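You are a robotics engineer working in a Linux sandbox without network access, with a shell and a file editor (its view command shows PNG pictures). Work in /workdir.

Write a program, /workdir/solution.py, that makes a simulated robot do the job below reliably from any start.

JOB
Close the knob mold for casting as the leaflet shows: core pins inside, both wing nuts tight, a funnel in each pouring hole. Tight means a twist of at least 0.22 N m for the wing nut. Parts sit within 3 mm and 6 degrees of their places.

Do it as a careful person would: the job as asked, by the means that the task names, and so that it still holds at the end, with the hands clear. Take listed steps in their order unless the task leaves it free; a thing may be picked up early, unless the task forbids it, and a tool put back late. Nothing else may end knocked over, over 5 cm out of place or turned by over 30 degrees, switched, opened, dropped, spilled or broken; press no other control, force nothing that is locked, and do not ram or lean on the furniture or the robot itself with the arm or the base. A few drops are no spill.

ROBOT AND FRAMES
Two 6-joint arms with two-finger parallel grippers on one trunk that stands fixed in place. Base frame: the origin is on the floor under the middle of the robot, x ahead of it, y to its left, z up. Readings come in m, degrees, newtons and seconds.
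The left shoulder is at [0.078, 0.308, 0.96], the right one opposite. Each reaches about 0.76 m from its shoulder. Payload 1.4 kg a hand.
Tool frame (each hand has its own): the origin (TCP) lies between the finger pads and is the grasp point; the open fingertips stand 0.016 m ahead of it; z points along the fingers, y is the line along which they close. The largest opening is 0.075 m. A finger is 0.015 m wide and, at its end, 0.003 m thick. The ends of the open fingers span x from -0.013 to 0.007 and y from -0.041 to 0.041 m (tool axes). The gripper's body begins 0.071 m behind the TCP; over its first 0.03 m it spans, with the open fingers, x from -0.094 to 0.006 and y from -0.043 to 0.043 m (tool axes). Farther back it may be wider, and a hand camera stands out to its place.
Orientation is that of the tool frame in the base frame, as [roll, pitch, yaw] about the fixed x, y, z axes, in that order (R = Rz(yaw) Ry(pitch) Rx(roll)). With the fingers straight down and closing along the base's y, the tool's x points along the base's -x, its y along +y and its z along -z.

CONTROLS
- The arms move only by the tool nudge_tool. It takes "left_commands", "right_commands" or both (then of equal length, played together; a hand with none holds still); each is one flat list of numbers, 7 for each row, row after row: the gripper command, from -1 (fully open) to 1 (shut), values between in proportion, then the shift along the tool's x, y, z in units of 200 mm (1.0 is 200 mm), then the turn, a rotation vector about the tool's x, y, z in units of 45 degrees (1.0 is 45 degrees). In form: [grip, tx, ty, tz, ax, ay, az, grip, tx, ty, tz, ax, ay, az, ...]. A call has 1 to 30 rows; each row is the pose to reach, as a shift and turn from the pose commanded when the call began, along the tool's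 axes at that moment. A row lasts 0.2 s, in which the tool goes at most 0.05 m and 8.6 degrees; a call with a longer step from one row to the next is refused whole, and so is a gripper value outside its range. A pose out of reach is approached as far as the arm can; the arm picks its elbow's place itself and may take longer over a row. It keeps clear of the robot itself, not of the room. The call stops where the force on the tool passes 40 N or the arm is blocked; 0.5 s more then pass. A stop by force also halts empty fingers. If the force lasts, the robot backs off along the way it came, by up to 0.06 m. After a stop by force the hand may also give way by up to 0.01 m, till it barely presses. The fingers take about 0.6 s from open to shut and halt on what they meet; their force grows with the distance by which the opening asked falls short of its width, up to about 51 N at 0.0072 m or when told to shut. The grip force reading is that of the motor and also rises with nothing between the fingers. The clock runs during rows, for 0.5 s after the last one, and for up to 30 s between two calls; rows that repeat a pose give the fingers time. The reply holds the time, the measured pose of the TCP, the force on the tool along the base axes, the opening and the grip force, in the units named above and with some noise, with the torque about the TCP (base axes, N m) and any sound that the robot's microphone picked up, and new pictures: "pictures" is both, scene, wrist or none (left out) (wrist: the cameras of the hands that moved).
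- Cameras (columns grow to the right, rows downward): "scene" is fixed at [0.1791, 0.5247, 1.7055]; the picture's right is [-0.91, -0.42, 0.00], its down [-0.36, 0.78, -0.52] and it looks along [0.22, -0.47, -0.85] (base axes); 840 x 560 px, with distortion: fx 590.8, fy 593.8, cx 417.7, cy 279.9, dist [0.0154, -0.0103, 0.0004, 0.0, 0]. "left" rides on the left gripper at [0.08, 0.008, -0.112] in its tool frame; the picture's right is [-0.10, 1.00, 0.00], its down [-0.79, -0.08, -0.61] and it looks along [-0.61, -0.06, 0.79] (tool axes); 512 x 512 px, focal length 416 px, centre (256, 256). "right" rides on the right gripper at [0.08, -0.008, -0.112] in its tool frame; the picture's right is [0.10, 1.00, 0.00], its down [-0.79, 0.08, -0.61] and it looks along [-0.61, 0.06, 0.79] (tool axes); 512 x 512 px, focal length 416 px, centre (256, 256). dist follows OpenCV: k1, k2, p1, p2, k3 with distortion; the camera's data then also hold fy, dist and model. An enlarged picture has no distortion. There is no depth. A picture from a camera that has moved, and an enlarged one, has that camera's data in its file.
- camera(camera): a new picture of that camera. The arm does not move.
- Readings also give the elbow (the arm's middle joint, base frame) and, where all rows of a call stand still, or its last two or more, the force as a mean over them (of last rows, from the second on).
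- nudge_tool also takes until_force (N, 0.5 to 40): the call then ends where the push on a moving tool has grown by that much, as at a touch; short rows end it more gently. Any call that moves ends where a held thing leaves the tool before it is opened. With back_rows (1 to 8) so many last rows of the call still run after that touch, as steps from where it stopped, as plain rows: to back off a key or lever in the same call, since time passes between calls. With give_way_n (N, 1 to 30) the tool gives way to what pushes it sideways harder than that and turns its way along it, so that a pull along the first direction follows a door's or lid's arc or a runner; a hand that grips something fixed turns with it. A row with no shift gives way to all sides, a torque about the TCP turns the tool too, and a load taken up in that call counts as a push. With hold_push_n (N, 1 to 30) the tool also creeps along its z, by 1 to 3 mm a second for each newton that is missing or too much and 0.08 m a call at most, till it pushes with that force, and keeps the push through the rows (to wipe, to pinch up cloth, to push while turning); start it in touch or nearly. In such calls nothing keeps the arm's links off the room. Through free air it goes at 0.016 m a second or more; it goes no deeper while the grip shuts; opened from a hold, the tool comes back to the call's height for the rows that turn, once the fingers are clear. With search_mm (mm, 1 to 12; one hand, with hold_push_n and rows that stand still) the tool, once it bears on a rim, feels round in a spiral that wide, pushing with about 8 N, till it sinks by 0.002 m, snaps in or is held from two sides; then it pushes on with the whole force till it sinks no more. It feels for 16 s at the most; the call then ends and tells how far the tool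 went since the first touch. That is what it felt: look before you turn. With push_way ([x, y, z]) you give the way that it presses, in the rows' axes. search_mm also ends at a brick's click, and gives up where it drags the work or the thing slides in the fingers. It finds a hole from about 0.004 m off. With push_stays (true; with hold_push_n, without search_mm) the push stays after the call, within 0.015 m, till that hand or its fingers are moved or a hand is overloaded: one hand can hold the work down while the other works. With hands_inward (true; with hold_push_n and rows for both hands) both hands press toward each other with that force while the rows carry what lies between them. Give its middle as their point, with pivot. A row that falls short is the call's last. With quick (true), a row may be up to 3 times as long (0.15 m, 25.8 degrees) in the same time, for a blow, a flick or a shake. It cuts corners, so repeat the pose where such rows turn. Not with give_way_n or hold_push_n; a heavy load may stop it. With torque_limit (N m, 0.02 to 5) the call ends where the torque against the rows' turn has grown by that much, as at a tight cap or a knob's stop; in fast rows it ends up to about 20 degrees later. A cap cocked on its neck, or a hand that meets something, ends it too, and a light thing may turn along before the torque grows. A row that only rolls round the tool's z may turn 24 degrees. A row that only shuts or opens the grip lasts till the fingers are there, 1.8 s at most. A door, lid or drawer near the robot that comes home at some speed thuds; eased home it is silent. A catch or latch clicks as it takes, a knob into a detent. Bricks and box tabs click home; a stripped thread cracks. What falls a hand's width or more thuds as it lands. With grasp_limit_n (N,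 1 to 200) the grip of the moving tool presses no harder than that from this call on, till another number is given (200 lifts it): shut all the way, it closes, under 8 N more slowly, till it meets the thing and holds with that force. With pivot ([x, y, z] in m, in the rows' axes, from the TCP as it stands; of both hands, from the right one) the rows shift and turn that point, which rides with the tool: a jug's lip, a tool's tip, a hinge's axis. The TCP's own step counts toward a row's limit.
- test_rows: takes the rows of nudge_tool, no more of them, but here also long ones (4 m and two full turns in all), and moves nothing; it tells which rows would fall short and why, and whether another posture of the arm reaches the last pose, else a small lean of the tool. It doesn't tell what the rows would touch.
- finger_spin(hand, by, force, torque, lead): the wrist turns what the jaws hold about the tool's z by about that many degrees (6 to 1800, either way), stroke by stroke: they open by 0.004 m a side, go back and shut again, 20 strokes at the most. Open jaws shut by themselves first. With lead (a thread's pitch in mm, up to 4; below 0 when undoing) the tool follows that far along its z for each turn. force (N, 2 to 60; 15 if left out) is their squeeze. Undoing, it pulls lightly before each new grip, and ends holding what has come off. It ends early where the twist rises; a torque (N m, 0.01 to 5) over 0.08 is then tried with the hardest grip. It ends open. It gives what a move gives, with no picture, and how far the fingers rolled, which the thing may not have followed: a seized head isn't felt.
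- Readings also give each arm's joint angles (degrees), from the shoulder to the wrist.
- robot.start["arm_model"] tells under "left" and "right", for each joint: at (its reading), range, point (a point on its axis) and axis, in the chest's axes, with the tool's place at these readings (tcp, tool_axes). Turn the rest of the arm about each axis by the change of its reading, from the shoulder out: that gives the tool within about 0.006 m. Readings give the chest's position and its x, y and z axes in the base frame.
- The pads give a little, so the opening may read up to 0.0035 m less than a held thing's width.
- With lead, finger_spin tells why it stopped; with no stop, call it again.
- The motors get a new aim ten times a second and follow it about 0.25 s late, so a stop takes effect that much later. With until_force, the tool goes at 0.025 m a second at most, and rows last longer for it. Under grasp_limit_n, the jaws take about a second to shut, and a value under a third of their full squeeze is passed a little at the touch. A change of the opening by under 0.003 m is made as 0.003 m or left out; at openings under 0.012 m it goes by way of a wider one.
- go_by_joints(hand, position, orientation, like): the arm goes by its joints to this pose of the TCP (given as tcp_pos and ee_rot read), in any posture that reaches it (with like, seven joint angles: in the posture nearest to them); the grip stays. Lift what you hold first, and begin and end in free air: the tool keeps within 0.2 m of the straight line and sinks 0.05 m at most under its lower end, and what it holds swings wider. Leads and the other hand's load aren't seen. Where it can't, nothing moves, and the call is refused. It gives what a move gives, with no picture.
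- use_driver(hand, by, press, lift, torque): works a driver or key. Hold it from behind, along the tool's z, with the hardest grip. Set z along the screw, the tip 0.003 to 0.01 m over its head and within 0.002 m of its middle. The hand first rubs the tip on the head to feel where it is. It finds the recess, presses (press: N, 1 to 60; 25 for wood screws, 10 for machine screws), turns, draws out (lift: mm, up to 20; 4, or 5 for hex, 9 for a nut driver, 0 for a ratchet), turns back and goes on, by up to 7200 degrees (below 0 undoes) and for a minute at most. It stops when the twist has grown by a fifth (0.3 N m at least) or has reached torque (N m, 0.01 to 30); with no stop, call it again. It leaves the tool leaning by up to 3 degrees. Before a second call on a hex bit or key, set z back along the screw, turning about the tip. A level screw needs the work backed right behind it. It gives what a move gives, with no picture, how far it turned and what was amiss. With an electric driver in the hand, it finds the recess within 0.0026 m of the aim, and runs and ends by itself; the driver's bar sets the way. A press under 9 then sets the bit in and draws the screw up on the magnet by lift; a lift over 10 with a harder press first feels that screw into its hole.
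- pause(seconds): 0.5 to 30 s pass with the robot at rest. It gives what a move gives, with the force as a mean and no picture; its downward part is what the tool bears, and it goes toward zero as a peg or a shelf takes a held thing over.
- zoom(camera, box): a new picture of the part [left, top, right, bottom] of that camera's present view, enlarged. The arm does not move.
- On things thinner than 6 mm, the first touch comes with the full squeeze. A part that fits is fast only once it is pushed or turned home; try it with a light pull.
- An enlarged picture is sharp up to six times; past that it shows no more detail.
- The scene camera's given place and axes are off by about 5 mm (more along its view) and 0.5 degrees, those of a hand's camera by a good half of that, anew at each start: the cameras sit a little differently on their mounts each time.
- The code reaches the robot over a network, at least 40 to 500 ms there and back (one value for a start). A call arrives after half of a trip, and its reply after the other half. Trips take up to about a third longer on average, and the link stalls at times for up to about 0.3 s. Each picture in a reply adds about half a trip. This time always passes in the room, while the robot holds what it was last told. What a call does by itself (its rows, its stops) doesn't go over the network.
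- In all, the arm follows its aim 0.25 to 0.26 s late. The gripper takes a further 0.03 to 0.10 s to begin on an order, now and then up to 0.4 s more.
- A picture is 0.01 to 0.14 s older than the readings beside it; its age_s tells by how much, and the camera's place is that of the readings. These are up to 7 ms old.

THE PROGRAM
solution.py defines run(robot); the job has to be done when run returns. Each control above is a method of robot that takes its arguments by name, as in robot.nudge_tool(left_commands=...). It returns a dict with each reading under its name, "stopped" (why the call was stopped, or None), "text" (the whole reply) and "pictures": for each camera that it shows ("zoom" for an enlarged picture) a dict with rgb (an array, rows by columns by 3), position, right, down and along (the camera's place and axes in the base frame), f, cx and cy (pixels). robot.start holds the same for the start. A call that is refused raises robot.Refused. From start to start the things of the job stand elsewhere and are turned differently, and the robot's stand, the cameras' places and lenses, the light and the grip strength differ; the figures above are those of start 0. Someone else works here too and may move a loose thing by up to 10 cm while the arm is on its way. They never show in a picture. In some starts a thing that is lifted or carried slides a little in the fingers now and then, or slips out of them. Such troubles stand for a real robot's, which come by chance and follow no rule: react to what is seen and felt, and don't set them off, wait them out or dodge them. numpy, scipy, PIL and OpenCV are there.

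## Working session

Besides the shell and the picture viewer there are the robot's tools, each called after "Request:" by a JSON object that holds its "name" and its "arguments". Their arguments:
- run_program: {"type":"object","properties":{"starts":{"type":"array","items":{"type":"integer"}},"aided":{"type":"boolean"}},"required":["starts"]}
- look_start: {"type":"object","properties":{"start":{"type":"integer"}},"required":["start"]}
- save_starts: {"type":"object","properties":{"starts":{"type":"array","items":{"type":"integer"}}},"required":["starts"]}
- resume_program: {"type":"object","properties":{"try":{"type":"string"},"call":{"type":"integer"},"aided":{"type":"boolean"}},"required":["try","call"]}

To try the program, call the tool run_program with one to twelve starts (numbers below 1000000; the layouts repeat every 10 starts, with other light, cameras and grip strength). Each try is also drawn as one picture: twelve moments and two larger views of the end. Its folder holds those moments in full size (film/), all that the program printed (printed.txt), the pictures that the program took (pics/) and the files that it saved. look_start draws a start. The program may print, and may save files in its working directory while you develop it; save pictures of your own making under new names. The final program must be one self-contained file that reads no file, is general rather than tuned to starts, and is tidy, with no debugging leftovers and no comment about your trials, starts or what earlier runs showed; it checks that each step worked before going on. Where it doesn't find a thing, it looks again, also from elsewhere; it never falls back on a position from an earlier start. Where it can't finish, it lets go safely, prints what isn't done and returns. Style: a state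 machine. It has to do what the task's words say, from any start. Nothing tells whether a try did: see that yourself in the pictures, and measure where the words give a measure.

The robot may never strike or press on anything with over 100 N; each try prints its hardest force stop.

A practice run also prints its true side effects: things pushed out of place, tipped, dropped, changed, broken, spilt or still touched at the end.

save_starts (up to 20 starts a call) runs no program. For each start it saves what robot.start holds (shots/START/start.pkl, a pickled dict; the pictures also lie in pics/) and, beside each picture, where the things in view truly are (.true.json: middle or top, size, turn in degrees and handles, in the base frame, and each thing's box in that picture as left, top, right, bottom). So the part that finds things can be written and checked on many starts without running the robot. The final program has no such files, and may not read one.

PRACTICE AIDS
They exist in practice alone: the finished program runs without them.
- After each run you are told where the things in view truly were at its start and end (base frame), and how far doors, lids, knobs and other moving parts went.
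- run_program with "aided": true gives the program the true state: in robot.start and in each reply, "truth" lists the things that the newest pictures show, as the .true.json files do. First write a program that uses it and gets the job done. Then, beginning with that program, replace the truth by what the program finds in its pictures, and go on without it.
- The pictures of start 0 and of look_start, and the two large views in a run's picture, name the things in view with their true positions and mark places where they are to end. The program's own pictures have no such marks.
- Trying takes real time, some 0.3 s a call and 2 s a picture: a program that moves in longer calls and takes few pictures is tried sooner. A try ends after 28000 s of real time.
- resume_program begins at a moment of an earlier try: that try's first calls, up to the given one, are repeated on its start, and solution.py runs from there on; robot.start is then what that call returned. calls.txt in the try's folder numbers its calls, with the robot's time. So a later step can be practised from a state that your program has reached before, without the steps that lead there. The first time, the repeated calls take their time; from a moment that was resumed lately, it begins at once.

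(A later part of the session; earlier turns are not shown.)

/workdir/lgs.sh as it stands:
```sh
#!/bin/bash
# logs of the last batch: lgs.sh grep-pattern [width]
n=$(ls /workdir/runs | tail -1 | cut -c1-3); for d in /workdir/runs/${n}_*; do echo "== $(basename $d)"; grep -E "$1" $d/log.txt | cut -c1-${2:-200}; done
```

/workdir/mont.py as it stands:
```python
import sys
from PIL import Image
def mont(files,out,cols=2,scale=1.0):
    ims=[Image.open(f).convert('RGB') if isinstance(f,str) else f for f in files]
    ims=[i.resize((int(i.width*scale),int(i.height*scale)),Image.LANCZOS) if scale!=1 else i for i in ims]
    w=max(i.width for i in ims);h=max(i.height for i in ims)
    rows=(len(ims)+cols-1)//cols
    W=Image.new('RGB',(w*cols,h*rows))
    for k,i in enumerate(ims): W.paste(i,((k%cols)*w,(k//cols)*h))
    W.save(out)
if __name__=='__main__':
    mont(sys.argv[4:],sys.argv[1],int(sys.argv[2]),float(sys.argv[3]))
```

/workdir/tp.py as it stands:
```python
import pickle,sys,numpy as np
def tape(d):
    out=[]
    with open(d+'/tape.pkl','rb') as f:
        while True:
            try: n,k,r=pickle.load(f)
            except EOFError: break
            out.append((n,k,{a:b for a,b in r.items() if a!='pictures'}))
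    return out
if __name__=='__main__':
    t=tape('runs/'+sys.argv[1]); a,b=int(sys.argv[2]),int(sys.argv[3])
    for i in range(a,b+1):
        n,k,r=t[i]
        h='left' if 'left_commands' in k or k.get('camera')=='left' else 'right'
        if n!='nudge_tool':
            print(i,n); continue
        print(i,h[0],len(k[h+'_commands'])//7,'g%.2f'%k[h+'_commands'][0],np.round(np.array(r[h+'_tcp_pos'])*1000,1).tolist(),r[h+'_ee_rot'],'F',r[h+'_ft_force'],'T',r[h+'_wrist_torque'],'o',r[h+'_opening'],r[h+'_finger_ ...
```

Request:
{"name": "run_program", "arguments": {"starts": [60,69], "aided": true}}

```text
start 60: the program ran to its end; ended at 106 s after 30 calls; force stops 1, the hardest at 40 N; side effects: none; picture: runs/045_start60/film.png
truly, at the start (base frame, m): pink mold half middle [0.387, -0.032, 0.765], turned -30.0 degrees; teal mold half middle [0.666, 0.273, 0.765], turned 137.0 degrees; clamp plate middle [0.635, -0.155, 0.766], turned -90.0 degrees; core pin middle [0.377, 0.13, 0.766], turned -135.0 degrees; small funnel middle [0.414, -0.204, 0.773], turned 139.0 degrees; core pin middle [0.623, 0.017, 0.766], turned -171.0 degrees; small funnel middle [0.368, -0.277, 0.762], turned 20.0 degrees; wing nut middle [0.401, 0.058, 0.759], turned 171.0 degrees; wing nut middle [0.572, 0.176, 0.759], turned 177.0 degrees; clamp base middle [0.525, 0.035, 0.795], turned -90.0 degrees; mold project board middle [0.535, 0.035, 0.755], turned -90.0 degrees
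truly, at the end (base frame, m): pink mold half middle [0.387, -0.032, 0.765], turned -30.0 degrees; teal mold half middle [0.666, 0.273, 0.765], turned 137.0 degrees; clamp plate middle [0.635, -0.155, 0.766], turned -90.0 degrees; core pin middle [0.377, 0.13, 0.766], turned -135.0 degrees; small funnel middle [0.414, -0.204, 0.773], turned 139.0 degrees; core pin middle [0.623, 0.017, 0.766], turned -171.0 degrees; small funnel middle [0.368, -0.277, 0.762], turned 20.0 degrees; wing nut middle [0.401, 0.058, 0.759], turned 171.0 degrees; wing nut middle [0.572, 0.176, 0.759], turned 177.0 degrees; clamp base middle [0.525, 0.035, 0.795], turned -90.0 degrees; purple t-shirt middle [0.725, 0.544, 0.775], its own corners (two of the hem, then the upper outer ends) [[0.768, 0.544, 0.745], [0.725, 0.56, 0.745], [0.676, 0.624, 0.745], [0.736, 0.438, 0.747]], the middle of its top edge [0.675, 0.519, 0.745], 20% lying open; mold project board middle [0.535, 0.035, 0.755], turned -90.0 degrees; shirt basket middle [0.72, 0.54, 0.765], turned -90.0 degrees

start 69: the program ran to its end; ended at 98 s after 30 calls; force stops 0; side effects: none; picture: runs/045_start69/film.png
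truly, at the start (base frame, m): pink mold half middle [0.416, 0.362, 0.765], turned -178.0 degrees; teal mold half middle [0.568, 0.155, 0.765], turned 90.0 degrees; clamp plate middle [0.535, -0.155, 0.766], turned -90.0 degrees; core pin middle [0.504, -0.031, 0.766], turned 89.0 degrees; small funnel middle [0.385, -0.13, 0.773], turned -165.0 degrees; core pin middle [0.507, 0.148, 0.766], turned -50.0 degrees; small funnel middle [0.249, -0.256, 0.752], turned 93.0 degrees; wing nut middle [0.437, -0.122, 0.759], turned -98.0 degrees; wing nut middle [0.341, 0.007, 0.759], turned 31.0 degrees; clamp base middle [0.425, 0.035, 0.795], turned -90.0 degrees; mold project board middle [0.435, 0.035, 0.755], turned -90.0 degrees; mold leaflet middle [0.721, 0.12, 0.873], turned -92.0 degrees
truly, at the end (base frame, m): pink mold half middle [0.416, 0.362, 0.765], turned -178.0 degrees; teal mold half middle [0.568, 0.155, 0.765], turned 90.0 degrees; clamp plate middle [0.535, -0.155, 0.766], turned -90.0 degrees; core pin middle [0.504, -0.031, 0.766], turned 89.0 degrees; small funnel middle [0.385, -0.13, 0.773], turned -165.0 degrees; core pin middle [0.507, 0.148, 0.766], turned -50.0 degrees; small funnel middle [0.249, -0.256, 0.752], turned 93.0 degrees; wing nut middle [0.437, -0.122, 0.759], turned -98.0 degrees; wing nut middle [0.341, 0.007, 0.759], turned 31.0 degrees; mold leaflet middle [0.721, 0.12, 0.873], turned -92.0 degrees; purple t-shirt middle [0.625, 0.544, 0.775], its own corners (two of the hem, then the upper outer ends) [[0.668, 0.544, 0.745], [0.625, 0.56, 0.745], [0.576, 0.624, 0.745], [0.636, 0.438, 0.747]], the middle of its top edge [0.575, 0.519, 0.745], 20% lying open; shirt basket middle [0.62, 0.54, 0.765], turned -90.0 degrees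; clamp base middle [0.425, 0.035, 0.795], turned -90.0 degrees; mold project board middle [0.435, 0.035, 0.755], turned -90.0 degrees
```

```bash
cd /workdir && ./lgs.sh 'bend' 150
```

```text
== 045_start60
[2 6s] 3 32 bend 31.7 [0.53 0.3 0.98] [-5.2 -0.4 -2. ] None
[4 12s] 3 28 bend 27.9 [0.54 0.3 0.99] [-7.5 0.4 -2.8] None
[6 17s] 3 24 bend 25.3 [0.55 0.3 0.99] [-10. 0.3 -4.7] None
[8 23s] 3 20 bend 21.1 [0.57 0.3 0.99] [-9.9 -0.7 -5.8] None
[10 29s] 3 16 bend 15.4 [0.6 0.3 1.01] [-9.8 0. -6.9] None
[12 36s] 3 12 bend 16.1 [0.6 0.3 1. ] [-6.2 -0.2 -7.2] None
[14 43s] 3 8 bend 17.1 [0.6 0.3 0.98] [-4.7 -0.1 -6.8] None
[16 49s] 1.2 32 bend 27.9 [0.53 0.3 1. ] [-7.6 -0.2 -5.2] None
[18 56s] 1.2 28 bend 27.3 [0.54 0.3 0.99] [-5.9 0.3 -4.4] None
[20 64s] 1.2 24 bend 23.8 [0.56 0.3 0.99] [-8.6 -0.4 -5.3] None
[22 73s] 1.2 20 bend 19.1 [0.58 0.3 1. ] [-10.1 1. -7. ] None
[24 83s] 1.2 16 bend 17.4 [0.6 0.3 0.99] [-18.2 0.4 -12.3] None
[27 94s] 1.2 12 bend 17.2 [0.59 0.3 0.98] [4.4 -0.4 -2.8] None
[30 106s] 1.2 8 bend 16.6 [0.59 0.3 0.99] [6.2 0.3 -1.3] out of reach
== 045_start69
[2 5s] 3 32 bend 32.9 [0.53 0.3 0.98] [-6.1 -0.4 -2.7] None
[4 10s] 3 28 bend 26.6 [0.54 0.3 0.99] [-8. -1.4 -3.5] None
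[6 14s] 3 24 bend 24.8 [0.54 0.3 0.99] [-6.2 -0.2 -2.1] None
[8 20s] 3 20 bend 20.4 [0.54 0.3 0.99] [-7.2 -0.4 -2.9] None
[10 26s] 3 16 bend 18.9 [0.55 0.3 0.99] [-6.7 -0.1 -3.2] None
[12 31s] 3 12 bend 12.8 [0.57 0.3 1. ] [-6.9 0.2 -4.2] None
[14 38s] 3 8 bend 9.11 [0.59 0.3 1. ] [-6.6 1. -4.6] None
[16 44s] 1.2 32 bend 31.8 [0.52 0.3 0.98] [-6.7 -0.4 -3.2] None
[18 51s] 1.2 28 bend 26.9 [0.53 0.3 0.99] [-5.3 0.5 -3.4] None
[20 59s] 1.2 24 bend 22.7 [0.54 0.3 0.99] [-5.6 0.7 -2.5] None
[22 67s] 1.2 20 bend 18.1 [0.55 0.3 0.99] [-6.5 -0.4 -2.8] None
[24 76s] 1.2 16 bend 15.1 [0.56 0.3 0.99] [-7.2 0.1 -4. ] None
[27 87s] 1.2 12 bend 11.2 [0.58 0.3 1. ] [-8.2 -0.9 -5.9] None
[30 98s] 1.2 8 bend 11 [0.58 0.3 1. ] [-5.6 -0.3 -5.3] None
```

```bash
cd /workdir && python3 - <<'EOF'
from tp import *
for s in (60,69):
    t=tape('runs/045_start%d'%s)
    print(t[0][2]['arm_model']['left']['range'])
    for i in range(8,31):
        r=t[i][2]
        if i%2==0 or i>24: print(i,r['left_joint angles'],r['left_tcp_pos'],r['left_ft_force'],r['text'].split('\n')[-1][:110] if 'stops so' not in r['text'].split('\n')[-1] else '')
EOF
grep -h "mount" runs/044_start6[09]/log.txt | cut -c1-200
```

```text
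[[-148.0, 173.0], [-88.0, 118.0], [0.0, 0.0], [2.0, 175.0], [-88.0, 88.0], [2.0, 178.0], [-118.0, 118.0]]
8 [0.1, 47.5, 0.0, 34.8, 72.6, 90.6, 0.0] [0.5716, 0.3011, 0.9941] [-9.9, -0.7, -5.8] chest axes: [[1.0, 0.0, 0.0], [0.0, 1.0, 0.0], [0.0, 0.0, 1.0]]
10 [-0.1, 49.9, 0.0, 29.2, 70.2, 90.5, 0.1] [0.5961, 0.3026, 1.0068] [-9.8, 0.0, -6.9] chest axes: [[1.0, 0.0, 0.0], [0.0, 1.0, 0.0], [0.0, 0.0, 1.0]]
12 [-0.2, 50.3, 0.0, 29.5, 68.8, 90.5, 0.2] [0.601, 0.303, 1.003] [-6.2, -0.2, -7.2] chest axes: [[1.0, 0.0, 0.0], [0.0, 1.0, 0.0], [0.0, 0.0, 1.0]]
14 [-0.1, 51.8, 0.0, 30.5, 69.9, 90.5, 0.1] [0.5953, 0.3022, 0.9829] [-4.7, -0.1, -6.8] chest axes: [[1.0, 0.0, 0.0], [0.0, 1.0, 0.0], [0.0, 0.0, 1.0]]
16 [-0.1, 42.1, 0.0, 41.8, 76.4, 90.5, 0.0] [0.5339, 0.3025, 1.0006] [-7.6, -0.2, -5.2] 
18 [0.1, 44.5, 0.0, 41.1, 75.6, 90.5, 0.0] [0.5405, 0.3007, 0.9852] [-5.9, 0.3, -4.4] 
20 [0.1, 46.2, 0.0, 37.7, 74.3, 90.5, -0.1] [0.556, 0.3007, 0.9894] [-8.6, -0.4, -5.3] 
22 [0.0, 48.6, 0.0, 32.6, 71.6, 90.5, -0.1] [0.5817, 0.3018, 0.9971] [-10.1, 1.0, -7.0] 
24 [0.1, 50.6, 0.0, 31.5, 69.1, 90.5, 0.0] [0.596, 0.3007, 0.9895] [-18.2, 0.4, -12.3] 
25 [-0.1, 33.2, 0.0, 63.9, 71.6, 90.5, 0.1] [0.4792, 0.3021, 0.966] [6.6, -0.6, 1.9] 
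26 [0.1, 49.6, 0.0, 31.7, 69.7, 90.6, 0.0] [0.5922, 0.3004, 0.9953] [-16.4, 0.3, -11.7] 
27 [0.1, 51.6, 0.0, 30.8, 71.2, 90.5, 0.0] [0.5893, 0.3006, 0.9815] [4.4, -0.4, -2.8] 
28 [-0.2, 33.7, 0.0, 62.2, 73.4, 90.4, -0.2] [0.4777, 0.3025, 0.97] [4.8, -0.1, 2.0] 
29 [0.1, 49.1, 0.0, 31.0, 70.2, 90.5, 0.0] [0.5914, 0.3002, 1.0036] [-12.5, 0.4, -9.5] 
30 [0.1, 51.2, 0.0, 30.1, 71.6, 90.5, 0.0] [0.5891, 0.3004, 0.9875] [6.2, 0.3, -1.3] 
[[-148.0, 173.0], [-88.0, 118.0], [0.0, 0.0], [2.0, 175.0], [-88.0, 88.0], [2.0, 178.0], [-118.0, 118.0]]
8 [-0.1, 47.9, 0.0, 34.3, 79.7, 89.4, 0.3] [0.5437, 0.2987, 0.9873] [-7.2, -0.4, -2.9] chest axes: [[1.0, 0.0, 0.0], [0.0, 1.0, 0.0], [0.0, 0.0, 1.0]]
10 [0.0, 48.5, 0.0, 32.6, 79.6, 89.5, 0.2] [0.5484, 0.2982, 0.9907] [-6.7, -0.1, -3.2] chest axes: [[1.0, 0.0, 0.0], [0.0, 1.0, 0.0], [0.0, 0.0, 1.0]]
12 [0.0, 51.3, 0.0, 26.5, 77.2, 89.4, 0.0] [0.5746, 0.2981, 0.999] [-6.9, 0.2, -4.2] chest axes: [[1.0, 0.0, 0.0], [0.0, 1.0, 0.0], [0.0, 0.0, 1.0]]
14 [-0.1, 53.6, 0.0, 22.8, 74.8, 89.4, 0.1] [0.5937, 0.299, 1.0009] [-6.6, 1.0, -4.6] chest axes: [[1.0, 0.0, 0.0], [0.0, 1.0, 0.0], [0.0, 0.0, 1.0]]
16 [0.0, 42.0, 0.0, 45.6, 76.9, 89.4, 0.2] [0.5206, 0.2983, 0.9827] [-6.7, -0.4, -3.2] chest axes: [[1.0, 0.0, 0.0], [0.0, 1.0, 0.0], [0.0, 0.0, 1.0]]
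18 [0.1, 44.6, 0.0, 40.5, 78.4, 89.4, 0.0] [0.5304, 0.2974, 0.9856] [-5.3, 0.5, -3.4] chest axes: [[1.0, 0.0, 0.0], [0.0, 1.0, 0.0], [0.0, 0.0, 1.0]]
20 [0.0, 46.5, 0.0, 36.9, 79.2, 89.4, 0.0] [0.5381, 0.2982, 0.9874] [-5.6, 0.7, -2.5] chest axes: [[1.0, 0.0, 0.0], [0.0, 1.0, 0.0], [0.0, 0.0, 1.0]]
22 [-0.1, 48.8, 0.0, 32.1, 79.5, 89.3, 0.0] [0.5502, 0.2993, 0.9912] [-6.5, -0.4, -2.8] chest axes: [[1.0, 0.0, 0.0], [0.0, 1.0, 0.0], [0.0, 0.0, 1.0]]
24 [-0.1, 50.4, 0.0, 29.3, 78.5, 89.4, 0.0] [0.5623, 0.2987, 0.9919] [-7.2, 0.1, -4.0] chest axes: [[1.0, 0.0, 0.0], [0.0, 1.0, 0.0], [0.0, 0.0, 1.0]]
25 [0.1, 33.2, 0.0, 62.9, 65.7, 89.4, -0.1] [0.5079, 0.2976, 0.9728] [7.7, 0.3, 3.1] chest axes: [[1.0, 0.0, 0.0], [0.0, 1.0, 0.0], [0.0, 0.0, 1.0]]
26 [0.0, 49.8, 0.0, 30.0, 79.0, 89.3, 0.1] [0.5579, 0.2983, 0.9923] [-9.7, -0.7, -4.9] chest axes: [[1.0, 0.0, 0.0], [0.0, 1.0, 0.0], [0.0, 0.0, 1.0]]
27 [-0.2, 52.3, 0.0, 25.6, 76.5, 89.3, 0.0] [0.58, 0.2995, 0.9964] [-8.2, -0.9, -5.9] chest axes: [[1.0, 0.0, 0.0], [0.0, 1.0, 0.0], [0.0, 0.0, 1.0]]
28 [0.0, 32.7, 0.0, 63.4, 66.7, 89.3, 0.0] [0.5015, 0.2976, 0.9728] [5.4, -0.3, 3.1] chest axes: [[1.0, 0.0, 0.0], [0.0, 1.0, 0.0], [0.0, 0.0, 1.0]]
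29 [-0.1, 49.8, 0.0, 30.1, 79.1, 89.3, 0.0] [0.5572, 0.2993, 0.9923] [-9.4, -0.6, -5.2] chest axes: [[1.0, 0.0, 0.0], [0.0, 1.0, 0.0], [0.0, 0.0, 1.0]]
30 [-0.2, 52.5, 0.0, 24.7, 76.3, 89.3, 0.0] [0.583, 0.2993, 0.9987] [-5.6, -0.3, -5.3] chest axes: [[1.0, 0.0, 0.0], [0.0, 1.0, 0.0], [0.0, 0.0, 1.0]]
[23 82s] left mount 0.967 [-7.8 -1.6 3.7 0.6 0.1 0.5] [0.0, 0.5, 0.1, 6.6, 0.6, -0.5] [0. -0. -2.9 -0.1 0.1 -0. ] [0.9, 0.6, 1.2, 2.5, 0.5, 0.7, 0.4, 0.5, 0.5, 0.5]
[39 140s] right mount 0.973 [2.8 0.1 -0.3 -0.6 0.6 -0.3] [1.5, 0.2, 0.8, -0.1, -0.4, -3.4] [-2.2 2.5 2.4 0.2 0. 0. ] [1.0, 0.6, 1.2, 2.4, 0.5, 0.7, 0.4, 0.5, 0.5, 0.5, 0.5, 0.5, 0.6, 0.6, 0.4, 0.5, 0.
[19 65s] left mount 0.972 [-4.2 0.1 2. 0.2 0.2 0.6] [0.0, 0.2, 1.7, 2.4, 0.7, -0.6] [0. -0. 3.3 -0.1 0.1 0.3] [1.8, 0.7, 1.6, 0.7, 0.3, 0.8, 0.8, 1.0]
[38 128s] right mount 0.972 [-1.2 -0.3 1.7 -0.4 0.5 -0.5] [0.6, 0.2, 0.4, 0.6, -0.7, 0.6] [-1.2 0.9 0.3 0. 0.1 0.2] [1.8, 0.7, 1.6, 0.7, 0.3, 0.8, 0.8, 1.0, 0.2, 0.6, 0.7, 0.5, 0.4, 0.4, 0.5]
```

```bash
cd /workdir && cat src/i_plan.py src/e_kinds.py src/h_room.py
```

```text
# ---------------------------------------------------------------- choosing arm, grasp and way

def strain(arm, poses, opening):
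    """A cost for working at each pose of the tool, infinite where the arm can't."""
    room = np.minimum(arm.room(poses, opening), arm.room(raised(poses, 25 * MM), opening) + 2 * DEG) / DEG
    lean = np.arccos(np.clip(-poses[..., 2, 2], -1, 1)) / DEG
    return np.where((room < 3) | (lean > 66), np.inf, np.maximum(14 - room, 0) ** 2 / 40 + (lean / 35) ** 2)


class Station:
    """A place where a part is taken up or let go: for each arm and grasp, the best pose of the tool and its cost."""

    def __init__(self, arms, relief, grasps, poses, costs=0.0, slack=0.0):
        tools = np.asarray(poses)[:, None] @ np.array([grasp.pose for grasp in grasps])
        level = np.abs(tools[..., 2, 1]) < np.sin(30 * DEG)
        for i, grasp in enumerate(grasps):
            if grasp.rough:
                level[:, i] &= np.asarray(poses)[:, 2, :3] @ grasp.up > np.cos(30 * DEG)
        table = np.full((len(arms), *level.shape), np.inf)
        openings = np.array([grasp.opening for grasp in grasps])
        for opening in set(openings):
            asked = level & (openings == opening)
            table[:, asked] = [strain(arm, tools[asked], opening) for arm in arms]
            asked = np.isfinite(table).any(0) & (openings == opening)
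            table[:, asked] += relief.crowding(raised(tools[asked], slack), opening)
        table += np.reshape(costs, (-1, 1))
        self.costs, best = table.min(1), table.argmin(1)
        self.tools, self.parts = tools[best, np.arange(len(grasps))], np.asarray(poses)[best]


class Leg:
    """One carry: the arm, its grasp, and the part's pose at the end, which is either its seat or a stop on the mat."""

    def __init__(self, arm, grasp, end, final, cost):
        self.arm, self.grasp, self.end, self.final, self.cost = arm, grasp, end, final, cost
        self.thing = self.start = None      # the part, and its pose at the outset as this grasp sees it


def free_spots(relief, kind, arms):
    """Places on the mat with room for the part: (pose of the spot, its cost), a few turns at each of a few places."""
    x, y, yaw = (a.ravel() for a in np.meshgrid(np.arange(-0.14, 0.14, 0.015), np.arange(-0.3, 0.31, 0.015),
                                                np.arange(12) * np.pi / 6))
    half = np.ptp(apply(kind.rests[0][0], kind.corners), axis=0)[:2] / 2
    footprint = np.array([(u, v, 0) for u in np.linspace(-1, 1, 13) * half[0] for v in np.linspace(-1, 1, 5) * half[1]])
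    spots = np.tile(np.eye(4), (len(x), 1, 1))
    spots[:, :3, :3], spots[:, 0, 3], spots[:, 1, 3] = Rotation.from_euler('z', yaw).as_matrix(), x, y
    on_mat = (np.abs(footprint @ spots[:, :2, :3].transpose(0, 2, 1) + spots[:, None, :2, 3]) < (0.15, 0.32)).all((1, 2))
    spots, yaw = relief.board @ spots[on_mat], yaw[on_mat]
    gaps = relief.gaps(spots, footprint)
    clutter = cv2.GaussianBlur(np.clip(relief.height - MAT_Z, 0, 0.05), (0, 0), 18)[relief._cells(spots[:, :3, 3])]
    chosen = []
    for arm in arms:
        reach = np.linalg.norm(spots[:, :2, 3] - arm.chain.foot[:2], axis=1)
        cost = np.where(gaps[:, 1] < -MM, np.inf, 300 * clutter + (gaps[:, 2] < -MM) + ((reach - 0.39) / 0.08) ** 2)
        for angle in set(yaw):
            left = np.where(yaw == angle, cost, np.inf)
            for _ in range(3):
                best = left.argmin()
                if np.isfinite(left[best]):
                    chosen.append((spots[best], min(0.3 * left[best], 3.0)))
                left[np.linalg.norm(spots[:, :2, 3] - spots[best, :2, 3], axis=1) < 0.09] = np.inf
    return chosen


def plan_carry(arms, relief, kind, grasps, outset, goal):
    """The first leg of the cheapest way to a station, by way of the mat where need be.

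    outset is the cost of beginning with each arm and grasp."""
    extra = np.array([grasp.cost for grasp in grasps])
    ending = goal.costs + np.where([grasp.final for grasp in grasps], 0, np.inf)
    options = [(ending, goal, True)]
    if (outset + extra + ending).min() > 9:
        stops = []
        for spot, spot_cost in free_spots(relief, kind, arms):
            for rest, puts in kind.rests:
                take = Station(arms, relief, grasps, kind.equals(spot @ rest))
                poses = [T for put in puts for T in kind.equals(spot @ put)]
                put = take if len(puts) == 1 else Station(arms, relief, grasps, poses, [2 * tilt(T) for T in poses])
                stops.append((take, put, spot_cost + 6))
        onward = ending
        for _ in range(3):
            options[1:] = [(put.costs + cost + (take.costs + extra + onward).min(), put, False)
                           for take, put, cost in stops]
            onward = np.min([costs for costs, _, _ in options], axis=0)
    costs, station, final = min(options, key=lambda option: (outset + extra + option[0]).min())
    total = outset + extra + costs
    best = np.unravel_index(total.argmin(), total.shape)
    if not np.isfinite(total[best]):
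        return None
    return Leg(arms[best[0]], grasps[best[1]], station.parts[best], final, float(total[best]))


# ---------------------------------------------------------------- how each kind of part is held and how it rests

class Grasp:
    """The tool's pose in a part's frame, the part's width there, and how far to open for it.

    Only a final grasp may take the part to its seat. In a rough one the part turns as it likes; that needs a
    given direction of the part to point up."""

    def __init__(self, pose, width, opening, cost=0.0, final=True, up=None):
        self.pose, self.width, self.opening, self.cost, self.final = pose, width, opening, cost, final
        self.rough, self.up = up is not None, up

    def holds(self, opening):
        return 4 * MM < opening < self.opening - 4 * MM if self.rough else abs(opening - self.width) < 4.5 * MM


class Kind:
    """A kind of part: its shape, the turns that leave it unchanged, its grasps and its ways of resting."""

    def __init__(self, name, shape, twins):
        self.name, self.shape = name, shape
        self.twins = np.array([turn(EZ, 2 * np.pi * i / twins) for i in range(twins)])
        self.round = twins > 2
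        self.corners = shape.corners()
        self.middle = (self.corners.min(0) + self.corners.max(0)) / 2
        self.small = np.ptp(self.corners, axis=0).max() < 0.06
        self.grasps, self.rests, self.seats, self.entry = [], [], [], 0.0
        self.proof, self.hues, self.saturations, self.slants = 0.75, (0, 360), (0, 1), (0,)

    def _offer(self, grasp):
        points = apply(grasp.pose, gripper_points(grasp.opening))
        if min(hull.distance(points).min() for hull in self.shape.hulls) > 2 * MM:
            self.grasps.append(grasp)

    def pinched(self, closing, height, width, depths, pitches, final=70):
        """Add grasps that close along an axis at a height, with the fingertips so deep past that point.

        Those pitched by more than final degrees only serve to move the part elsewhere."""
        down = frame(np.column_stack([np.cross(closing, -EZ), closing, -EZ]), (0, 0, height * MM))
        for depth, pitch, (spare, cost) in product(depths, pitches, ((14, 0), (7, 3))):
            pose = down @ turn(EY, -pitch * DEG) @ shift(z=(depth - 14.5) * MM)
            self._offer(Grasp(pose, width * MM, (width + spare) * MM, cost + 0.25 * (max(depths) - depth),
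                              abs(pitch) <= final))
        return self

    def clasped(self, width, floors, offsets):
        """Add grasps across a block, with the lowest fingertip at a floor; rolled ones reach farther."""
        tips = np.array([(x, y, 15) for x in (-6, 6) for y in (-40, 40)]) * MM
        pitches, rolls = (*range(-30, 20, 10), *range(20, 51, 5)), range(-21, 22, 7)
        for (rank, floor), pitch, roll, x in product(enumerate(floors), pitches, rolls, offsets):
            pose = turn(EY, np.pi - pitch * DEG) @ turn(EX, roll * DEG) @ shift(z=-7 * MM)
            pose = shift(x * MM, 0, (floor - min(0.35 * abs(roll), 4.5)) * MM - apply(pose, tips)[:, 2].min()) @ pose
            self._offer(Grasp(pose, width * MM, 0.075, 1.5 * rank + abs(roll) / 5 + 3 * abs(x) / max(offsets)))
        return self

    def scooped(self, slant, floor):
        """Add rough grasps from all sides for the part lying at a slant, with the fingertips at a floor."""
        rest = self.flattest(self.grounded(slant))
        corners = apply(rest, self.corners)
        for yaw, pitch in product(range(0, 360, 15), (-20, 0, 20, 30, 35, 40, 45)):
            width = 2 * np.abs(corners @ tool_turn(yaw)[:3, 1]).max()
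            pose = shift(z=(floor + abs(pitch) / 15) * MM) @ tool_turn(yaw, pitch) @ shift(z=-14.5 * MM)
            self._offer(Grasp(inv(rest) @ pose, width, 0.008 * np.ceil(width / 0.008 + 1), 5, False, rest[2, :3]))
        return self

    def flattest(self, T):
        """The pose of a lying part that is free to roll, rolled so that the axis it is pinched along is level."""
        if not self.small or not 25 * DEG < tilt(T) < 155 * DEG:
            return T
        side, axis = unit(np.cross(EZ, T[:3, 2])), T[:3, 2]
        pinched = frame(np.column_stack([np.cross(side, axis), side, axis]), T[:3, 3])
        return pinched if self.round else pinched @ turn(EZ, np.pi / 2)

    def equals(self, T):
        """All the poses that a part at T could be taken to have."""
        flat = self.flattest(T)
        if self.round:
            return flat @ (self.twins if flat is T else self.twins[::12])
        rolled = abs(T[2, 0] - flat[2, 0]) > np.sin(6 * DEG)
        return np.vstack([P @ self.twins for P in ((flat, T) if rolled else (flat,))])

    def grounded(self, angle):
        """The pose of the part, turned about its x axis, with its lowest point on the origin's level."""
        T = turn(EX, angle * DEG)
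        middle = apply(T, self.middle)
        return shift(-middle[0], -middle[1], -apply(T, self.corners)[:, 2].min()) @ T

    def rests_at(self, angle, put=None):
        """Add a way of resting, and the slants at which the part may be let go to end that way."""
        self.rests.append((self.grounded(angle), [self.grounded(a) for a in put or (angle,)]))
        return self

    def looks(self, hues, saturations):
        self.hues, self.saturations = hues, saturations

    def lies(self, slants, proof):
        """Note the slants at which the part may be found, and how much of its lines must be seen to believe in it."""
        self.slants, self.proof = slants, proof

    def tinted(self, rgb):
        """Which pixels have the part's colour."""
        hue, saturation, value = cv2.split(cv2.cvtColor(rgb / np.float32(255), cv2.COLOR_RGB2HSV))
        return ((hue - self.hues[0]) % 360 <= self.hues[1] - self.hues[0]) & (value > 0.12) \
            & (saturation >= self.saturations[0]) & (saturation <= self.saturations[1])

    def lying(self, spot):
        """Poses, finely enough spaced for a search, in which the part may lie on a spot."""
        poses = []
        for slant in self.slants:
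            span = 360 if slant % 180 else 1 if self.round else 180
            poses += [shift(*spot) @ turn(EZ, yaw * DEG) @ self.grounded(slant)
                      for yaw in range(0, span, 12 if self.small else 4)]
        return poses

    def goes_to(self, offsets, height, entry):
        """Note the part's places on the base, and how far above them it meets what guides it."""
        self.seats, self.entry = [shift(x * MM, 0, height * MM) for x in offsets], entry * MM
        return self


PINK = Kind('pink mold half', pink_shape(), 2).clasped(56, [7], (0, -22, 22, -43, 43)).rests_at(0)
TEAL = Kind('teal mold half', teal_shape(), 2).clasped(56, [6], (0, -22, 22, -43, 43)).rests_at(0)
PLATE = Kind('clamp plate', plate_shape(), 2).clasped(50, [-4, 1], (0, -35, 35)).rests_at(0)
PIN = Kind('core pin', pin_shape(), 24).pinched(EY, 23.5, 12, [4, 2, 0.5], range(-120, 121, 5)).scooped(90, 3).rests_at(90)
FUNNEL = Kind('funnel', funnel_shape(), 24).pinched(EY, 39, 34, [10], range(-120, 121, 5)).scooped(70, 4).rests_at(70)
NUT = Kind('wing nut', nut_shape(), 2).pinched(EY, 6, 16.6, [4, 1], range(-30, 41, 5)).scooped(90, 3)
NUT.pinched(EX, 17.5, 44, [5, 2], range(-130, 131, 10), final=-1).rests_at(90).rests_at(0, (0, 20, -20))
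PINK.goes_to([0], POCKET_FLOOR, 4.2)
PIN.goes_to([-CAVITY_X, CAVITY_X], 22.8, 10.4)
TEAL.goes_to([0], 38.7, 5.4)
PLATE.goes_to([0], 66.7, STUD_TOP - 66.7)
NUT.goes_to([-STUD_X, STUD_X], 84.0, STUD_TOP - 84.0)
FUNNEL.goes_to([-CAVITY_X, CAVITY_X], 59.8, 17.0)
PINK.looks((-65, 8), (0.08, 0.55))
TEAL.looks((150, 195), (0.28, 1))
PLATE.looks((-15, 32), (0.18, 0.7))
PIN.lies((0, 90, 180), 0.72)
NUT.lies((0, 90, 117), 0.58)
FUNNEL.lies((0, 70, 180), 0.68)
PARTS = [PINK, PIN, TEAL, PLATE, NUT, FUNNEL]      # in the leaflet's order
BASE = Kind('clamp base', base_shape(), 2)
BOARD = Kind('board', board_shape(), 1)
LEAFLET = Kind('leaflet', leaflet_shape(), 1)


# ---------------------------------------------------------------- what stands on the table

class Thing:
    def __init__(self, kind, pose):
        self.kind, self.pose, self.shape = kind, pose, kind.shape
        self.seat = None        # its pose on the base, once it is put in

    def middle(self):
        return apply(self.pose, self.kind.middle)

    def corners(self, margin=0.0):
        """The corners of a box around the thing."""
        low, high = self.kind.corners.min(0) - margin, self.kind.corners.max(0) + margin
        return apply(self.pose, list(product(*zip(low, high))))


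class Relief:
    """How high things stand over each spot of the table."""

    CELL, ORIGIN, SIZE = 2 * MM, np.array([-0.1, -0.9]), (560, 920)

    def __init__(self, things, board):
        self.board = board
        self.height = np.full(self.SIZE, TABLE_Z, np.float32)
        self.spots = np.stack(np.mgrid[:self.SIZE[0], :self.SIZE[1]], -1) * self.CELL + self.ORIGIN
        ahead, across = np.moveaxis((self.spots - board[:2, 3]) @ board[:2, :2], -1, 0)
        across = np.abs(across)
        self.height[across > np.where(ahead > -0.02, 0.365, 0.42)] = TABLE_Z + 0.08      # whatever stands beside the board
        self.height[across > 0.64] = 2.0                    # the table may end at a wall
        self.height[self.spots[..., 0] < STAND_X] = STAND_Z + 5 * MM
        for thing in things:
            for hull in thing.kind.shape.hulls:
                self._raise(hull, thing.pose)
        self.grown = [cv2.dilate(self.height, cv2.getStructuringElement(cv2.MORPH_ELLIPSE, (size, size)))
                      for size in (3, 7, 15)]

    def floor(self, height):
        """Take every spot to be filled up to a height."""
        self.grown = [np.maximum(grown, np.float32(height)) for grown in self.grown]

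    def _cells(self, points):
        return tuple(np.clip((points[..., k] - float(self.ORIGIN[k])) / self.CELL + 0.5, 0, self.SIZE[k] - 1)
                     .astype(np.int32) for k in range(2))

    def _raise(self, hull, T):
        i, j = self._cells(apply(T, hull.corners))
        window = np.s_[i.min():i.max() + 1, j.min():j.max() + 1]
        normals = hull.planes[:, :3] @ T[:3, :3].T
        up = np.where(np.abs(normals[:, 2]) < 1e-6, 1e-6, normals[:, 2])
        bound = (normals @ T[:3, 3] - hull.planes[:, 3] + 0.3 * MM - self.spots[window] @ normals[:, :2].T) / up
        top, bottom = bound[..., up > 0].min(-1), bound[..., up < 0].max(-1)
        self.height[window] = np.where(top >= bottom, np.maximum(self.height[window], top), self.height[window])

    def at(self, points, level=0):
        return self.grown[level][self._cells(np.asarray(points))]

    def under(self, view, pixel):
        """The spot that lies just under what a pixel shows."""
        points = view.on_level(pixel, np.arange(0.85, TABLE_Z, -2 * MM)[:, None])
        floor = self.height[self._cells(points)]
        first = np.argmax(points[:, 2] < floor + 10 * MM)
        return np.r_[points[first, :2], floor[first]]

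    def lift(self, thing):
        """How far a thing has to be raised to rest on the relief, as far as an error of measurement can explain."""
        points = apply(thing.pose, np.vstack([thing.kind.corners, thing.kind.shape.edges[:, :3]]))
        gaps = points[:, 2] - self.height[self._cells(points)]
        gaps = gaps[gaps > -7 * MM]
        return float(np.clip(-gaps.min(), -6 * MM, 7 * MM)) if len(gaps) else 0.0

    def gaps(self, poses, points, margins=0.0):
        """For each pose, the least height of its points over the relief, grown by 2, 6 and 14 mm."""
        gaps = np.zeros((len(poses), 3))
        points = np.c_[points, np.ones(len(points))].astype(np.float32)
        for first in range(0, len(poses), 200):
            world = points @ np.asarray(poses[first:first + 200], np.float32)[:, :3].transpose(0, 2, 1)
            i, j = self._cells(world)
            cells, bottom = i * self.SIZE[1] + j, world[..., 2] - np.float32(margins)
            for level, grown in enumerate(self.grown):
                gaps[first:first + 200, level] = (bottom - grown.take(cells)).min(1)
        return gaps

    def crowding(self, poses, opening):
        """A cost for each pose of the hand, infinite where it would touch something."""
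        points = gripper_points(opening)
        far = np.linalg.norm(points - (0, 0, 0.015), axis=1) - opening / 2
        margins = 0.04 * np.maximum(far, 0)
        gaps = np.zeros((len(poses), 3))
        for some in (np.s_[::23], np.s_[::1]):
            free = gaps[:, 0] >= 0
            gaps[free] = self.gaps(poses[free], points[some], margins[some])
        return np.where(gaps[:, 0] < 0, np.inf, 3.0 * (gaps[:, 1] < 0) + 0.7 * (gaps[:, 2] < 0))
```

```bash
cd /workdir && for s in 62 66 68 69 64 65; do echo == $s; grep -B6 -m2 "no way on" runs/044_start$s/log.txt | grep -v ">>" | cut -c1-170; done
```

```text
== 62
[142 359s] plan core pin left 0.918 True w 0.012 lean put 9.28 part tilt 1.04
[142 359s] plan core pin left 0.923 True w 0.012 lean put 9.28 part tilt 1.04
[144 364s] spot core pin 0.91 144 [1.5 2.4 0.7 -0.2 -0. 0.2]
[144 364s] approach [1.5 2.4 0.7 -0.2 -0. 0. ] lean 9.86
[148 369s] closed 0.0105 56.9 [0.4 -1.2 -1.4 -0.2 0.2 0.3]
[150 370s] SETBACK TAKE there is no way on with the core pin
== 66
[114 268s] plan core pin left 0.75 True w 0.012 lean put 4.92 part tilt 0.0938
[117 280s] spot core pin 0.928 144 [-0.5 -0.1 1.8 0.7 -0.2 0.8]
[117 280s] approach [-0.5 -0.3 1.8 0.7 -0.2 0. ] lean 5.68
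[121 285s] closed 0.0105 53.9 [0.1 1. -1.6 0.1 0.1 0.1]
[123 286s] SETBACK TAKE there is no way on with the core pin
== 68
[99 248s] plan core pin left 13.2 False w 0.012 lean put 20 part tilt 90
[101 260s] spot core pin 0.959 146 [1.1 -0.5 0.9 -0.3 0.7 0.6]
[101 260s] approach [1.3 -0.4 0.9 -0.3 0.7 0. ] lean 0.367
[104 264s] closed 0.0103 60.2 [-0.1 -0.4 -1.4 0. -0.2 -0.1]
[106 266s] load 0.886 57 1.03 [-0.8 -0.4 -0.5 -0.1 0. -0. ]
[106 266s] SETBACK TAKE there is no way on with the core pin
--
[344 779s] plan wing nut right 19.8 False w 0.0381 lean put 0 part tilt 90
[347 808s] spot wing nut 0.888 247 [-2.3 1.6 -3. -6.5 -25.3 -0.8]
[347 808s] approach [-2.3 1.6 -2.4 -3.2 0.4 -0.1] lean 0.0794
[351 815s] closed 0.0144 60.1 [1.2 1.4 2.1 -0.1 -0.2 0.1]
[352 816s] SETBACK TAKE there is no way on with the wing nut
== 69
[171 332s] plan core pin right 0.871 True w 0.012 lean put 9.71 part tilt 0.463
[174 344s] spot core pin 0.883 144 [-0.5 1. 0.3 0.4 -0.2 -0.8]
[174 344s] approach [-0.5 0.9 0.3 0.4 -0.2 -0. ] lean 10.4
[177 348s] closed 0.0104 56.0 [0.3 -0. -1.1 -0.2 0.3 -0.1]
[179 349s] SETBACK TAKE there is no way on with the core pin
--
[268 496s] plan wing nut right 15.9 False w 0.044 lean put 10 part tilt 90
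[270 530s] spot wing nut 0.879 251 [2.5 2.3 1.1 -14.3 17. 1.9]
[270 530s] approach [2.7 2.5 1.7 -2.4 -1.5 1.4] lean 0.0799
[274 535s] closed 0.0412 55.6 [1.1 1.5 1.5 0.2 -0.2 -0. ]
[276 536s] load 0.781 233 2.08 [-1. 0.7 -1.9 1.4 0.8 -1.8]
[276 536s] SETBACK TAKE there is no way on with the wing nut
== 64
[234 466s] plan wing nut right 15.1 False w 0.044 lean put 10 part tilt 90
[234 466s] plan wing nut right 26.3 False w 0.0459 lean put 35 part tilt 90
[236 501s] spot wing nut 0.885 255 [1.7 4.2 3.5 -19.3 1.9 1.8]
[236 501s] approach [1.7 4.5 3.3 0. 0.8 1.7] lean 9.11
[240 506s] closed 0.0418 57.5 [-0.4 0.2 1.4 -0.2 -0. 0.4]
[242 507s] SETBACK TAKE there is no way on with the wing nut
--
[251 532s] plan wing nut right 26.3 False w 0.0459 lean put 35 part tilt 90
[254 571s] spot wing nut 0.868 254 [-2.1 -0.7 -1.5 -0.5 -0. -0.1]
[254 571s] approach [-2.1 -0.7 -1.4 -0. -0. -0.1] lean 9.12
[257 575s] closed 0.0418 56.3 [0.7 2. -0.4 0.3 -0.1 0.1]
[259 576s] load 0.785 221 1.36 [1.8 -0.8 -1. -2.4 0.4 -0.5]
[259 576s] SETBACK TAKE there is no way on with the wing nut
== 65
[220 436s] plan wing nut right 25.5 False w 0.0316 lean put 40 part tilt 90
[220 436s] plan wing nut right 20 False w 0.0421 lean put 0 part tilt 90
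[222 468s] spot wing nut 0.691 247 [1.3 -2.5 4. 1.2 -1.2 -0.2]
[222 468s] approach [1.4 -2.4 3.7 1.4 -0.5 0. ] lean 18.3
[226 474s] closed 0.0149 52.7 [5.9 3.7 4.4 0.9 -1.2 -0.4]
[227 475s] SETBACK TAKE there is no way on with the wing nut
```

```bash
cd /workdir && for s in 60 61 62 65; do echo == $s; grep -A8 -m1 "plan clamp plate" runs/044_start$s/log.txt | grep -v ">>" | cut -c1-170; done; python3 tp.py 044_start61 200 207 j; python3 tp.py 044_start62 256 263 j; ls runs/044_start61/t020*; ls runs/044_start62/t026*
```

```text
== 60
[223 500s] plan clamp plate right 5.34 True w 0.05 lean put 32.5 part tilt 0.333
[226 514s] spot clamp plate 1 184 [0.5 5.3 0.7 0.2 -0.5 0.4]
[226 514s] approach [0.5 5.3 0.7 0.2 -0.5 0.4] lean 32.6
[230 520s] closed 0.0497 50.6 [-0.2 0.9 -0.1 0.3 0.2 0. ]
[232 522s] load 0.981 207 21.5 [-2.3 -0.6 0. 3.1 1.5 6.5]
[232 522s] plan clamp plate right 0.88 True w 0.05 lean put 32.8 part tilt 0.333
[235 529s] mold 1 52 [-1.6 5.5 0.4 -0.3 0.1 -0.2]
== 61
[198 472s] plan clamp plate right 5.97 True w 0.05 lean put 28.4 part tilt 0.313
[201 486s] spot clamp plate 0.954 187 [0.6 5.4 2.3 0.2 -0.2 0.6]
[201 486s] approach [0.6 5.3 2.3 0.2 -0.2 0.6] lean 28.9
[205 492s] closed 0 45.3 [9.8 1.4 9.1 0.7 -1.8 0.4]
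[206 494s] SETBACK TAKE the fingers missed the clamp plate
[207 495s] plan clamp plate right 6.82 True w 0.05 lean put 39.8 part tilt 0.313
== 62
[255 524s] plan clamp plate right 6.04 True w 0.05 lean put 32.3 part tilt 0.114
[258 537s] spot clamp plate 0.939 180 [-1.2 0.4 2.6 -1.2 -0.7 -0.3]
[258 537s] approach [-1.3 0.5 2.6 -1.2 -0.7 -0.3] lean 32.4
[261 541s] closed 0 43.0 [1.7 1.9 2.1 0.6 -0.5 0.2]
[262 542s] SETBACK TAKE the fingers missed the clamp plate
[263 543s] plan clamp plate right 5.78 True w 0.05 lean put 37.5 part tilt 0.114
== 65
[185 350s] plan clamp plate right 5.29 True w 0.05 lean put 32.5 part tilt 0.374
[188 364s] spot clamp plate 0.896 182 [-0.2 5.6 2.6 -0.8 0.2 0. ]
[188 364s] approach [-0.2 5.6 2.6 -0.8 0.2 0. ] lean 32.8
[192 369s] closed 0.0499 52.8 [3.7 0.3 0.8 -0.2 -0.9 0.2]
[194 370s] load 0.95 199 15.3 [-0.4 -0.8 0.9 2.3 1.1 4.7]
[194 370s] plan clamp plate right 0.876 True w 0.05 lean put 32.8 part tilt 0.374
[197 377s] load 0.96 199 1.23 [0.3 0. -0.5 -0.5 0. 0.4]
200 r 27 g-1.00 [633.8, -166.1, 823.9] [-164.2, 21.8, -96.0] F [-2.3, -0.6, 0.0] T [-0.01, 0.03, -0.02] o 0.075 0.0  [12.9, 65.3, 0.0, 41.4, 50.6, 75.5, -65.1]
201 camera
202 r 1 g-1.00 [633.2, -163.6, 803.7] [-164.0, 21.4, -95.7] F [-6.4, -1.2, 1.2] T [-0.01, -0.07, -0.01] o 0.075 0.1  [13.2, 65.9, 0.0, 44.9, 46.5, 76.0, -65.2]
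203 r 3 g-1.00 [633.5, -162.2, 776.1] [-164.0, 21.5, -95.6] F [-3.1, -1.6, 0.9] T [-0.07, 0.05, 0.05] o 0.075 0.0  [13.3, 68.0, 0.0, 47.0, 42.2, 75.9, -65.1]
204 r 1 g-1.00 [635.0, -163.2, 774.4] [-164.0, 22.0, -95.4] F [-5.0, -0.9, 0.7] T [0.0, -0.05, -0.03] o 0.075 0.0  [13.1, 68.5, 0.0, 46.6, 42.1, 75.3, -65.4]
205 r 1 g1.00 [643.9, -161.0, 783.2] [-162.2, 22.5, -94.5] F [0.6, 0.8, 1.5] T [0.0, -0.08, 0.0] o 0.0 45.3  [13.0, 68.8, 0.0, 44.5, 42.2, 75.2, -65.7]
206 r 1 g-1.00 [637.3, -162.3, 776.4] [-163.6, 22.1, -95.1] F [0.7, -0.7, 0.6] T [-0.04, 0.03, 0.02] o 0.075 0.0  [13.0, 68.6, 0.0, 45.9, 42.2, 75.2, -65.6]
207 r 2 g-1.00 [638.6, -162.4, 822.3] [-163.3, 22.3, -95.1] F [6.8, 1.8, -0.6] T [0.04, 0.02, -0.02] o 0.075 0.1  [13.0, 66.1, 0.0, 40.5, 49.8, 75.2, -65.4]
256 l 16 g-1.00 [235.3, 442.1, 975.2] [179.4, -1.7, -138.7] F [1.8, 0.5, 0.7] T [0.01, -0.03, 0.04] o 0.0751 0.0  [-39.1, 1.0, 0.0, 105.0, 75.7, 90.5, 2.2]
257 r 25 g-1.00 [632.6, -106.6, 834.2] [-159.7, 28.6, -93.3] F [-4.4, -1.6, -0.1] T [-0.01, 0.04, -0.01] o 0.0751 0.2  [17.4, 60.6, 0.0, 50.8, 38.2, 72.7, -59.4]
258 camera
259 r 1 g-1.00 [628.3, -108.1, 809.2] [-159.9, 26.5, -93.6] F [4.8, 1.8, -0.1] T [0.01, 0.13, -0.04] o 0.0751 0.0  [18.0, 61.6, 0.0, 54.1, 34.9, 74.7, -59.6]
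260 r 3 g-1.00 [629.1, -105.5, 781.9] [-160.2, 27.1, -93.8] F [0.7, 0.3, 1.1] T [-0.06, 0.01, 0.02] o 0.0751 0.0  [18.0, 64.3, 0.0, 55.3, 30.9, 74.2, -59.2]
261 r 1 g1.00 [632.0, -103.4, 784.1] [-159.1, 27.7, -93.0] F [5.0, 1.4, 0.4] T [-0.08, 0.0, 0.06] o 0.0 43.0  [18.1, 64.1, 0.0, 55.7, 29.6, 74.0, -59.3]
262 r 1 g-1.00 [630.3, -102.5, 782.1] [-159.4, 27.6, -93.3] F [-1.2, -1.4, 2.0] T [0.01, 0.04, 0.01] o 0.0748 0.1  [18.2, 64.1, 0.0, 55.9, 29.6, 74.0, -59.1]
263 r 3 g-1.00 [632.4, -102.1, 827.0] [-159.2, 27.7, -93.1] F [7.2, 1.5, -0.2] T [0.0, 0.09, 0.03] o 0.0748 0.0  [18.2, 61.3, 0.0, 51.2, 37.0, 74.0, -59.1]
runs/044_start61/t0201_049_spot.jpg
runs/044_start61/t0209_050_spot.jpg
runs/044_start62/t0265_075_spot.jpg
runs/044_start62/t0268_076_search.jpg
```

```bash
cd /workdir && python3 mont.py v/a.png 4 0.8 runs/044_start61/t0201_049_spot.jpg runs/044_start61/t0209_050_spot.jpg runs/044_start60/t0226_*spot.jpg runs/044_start60/t0232_*load.jpg runs/044_start62/t0258_*spot.jpg runs/044_start62/t0265_075_spot.jpg runs/044_start65/t0188_*spot.jpg runs/044_start65/t0194_*load.jpg
```

```text
(no output)
```

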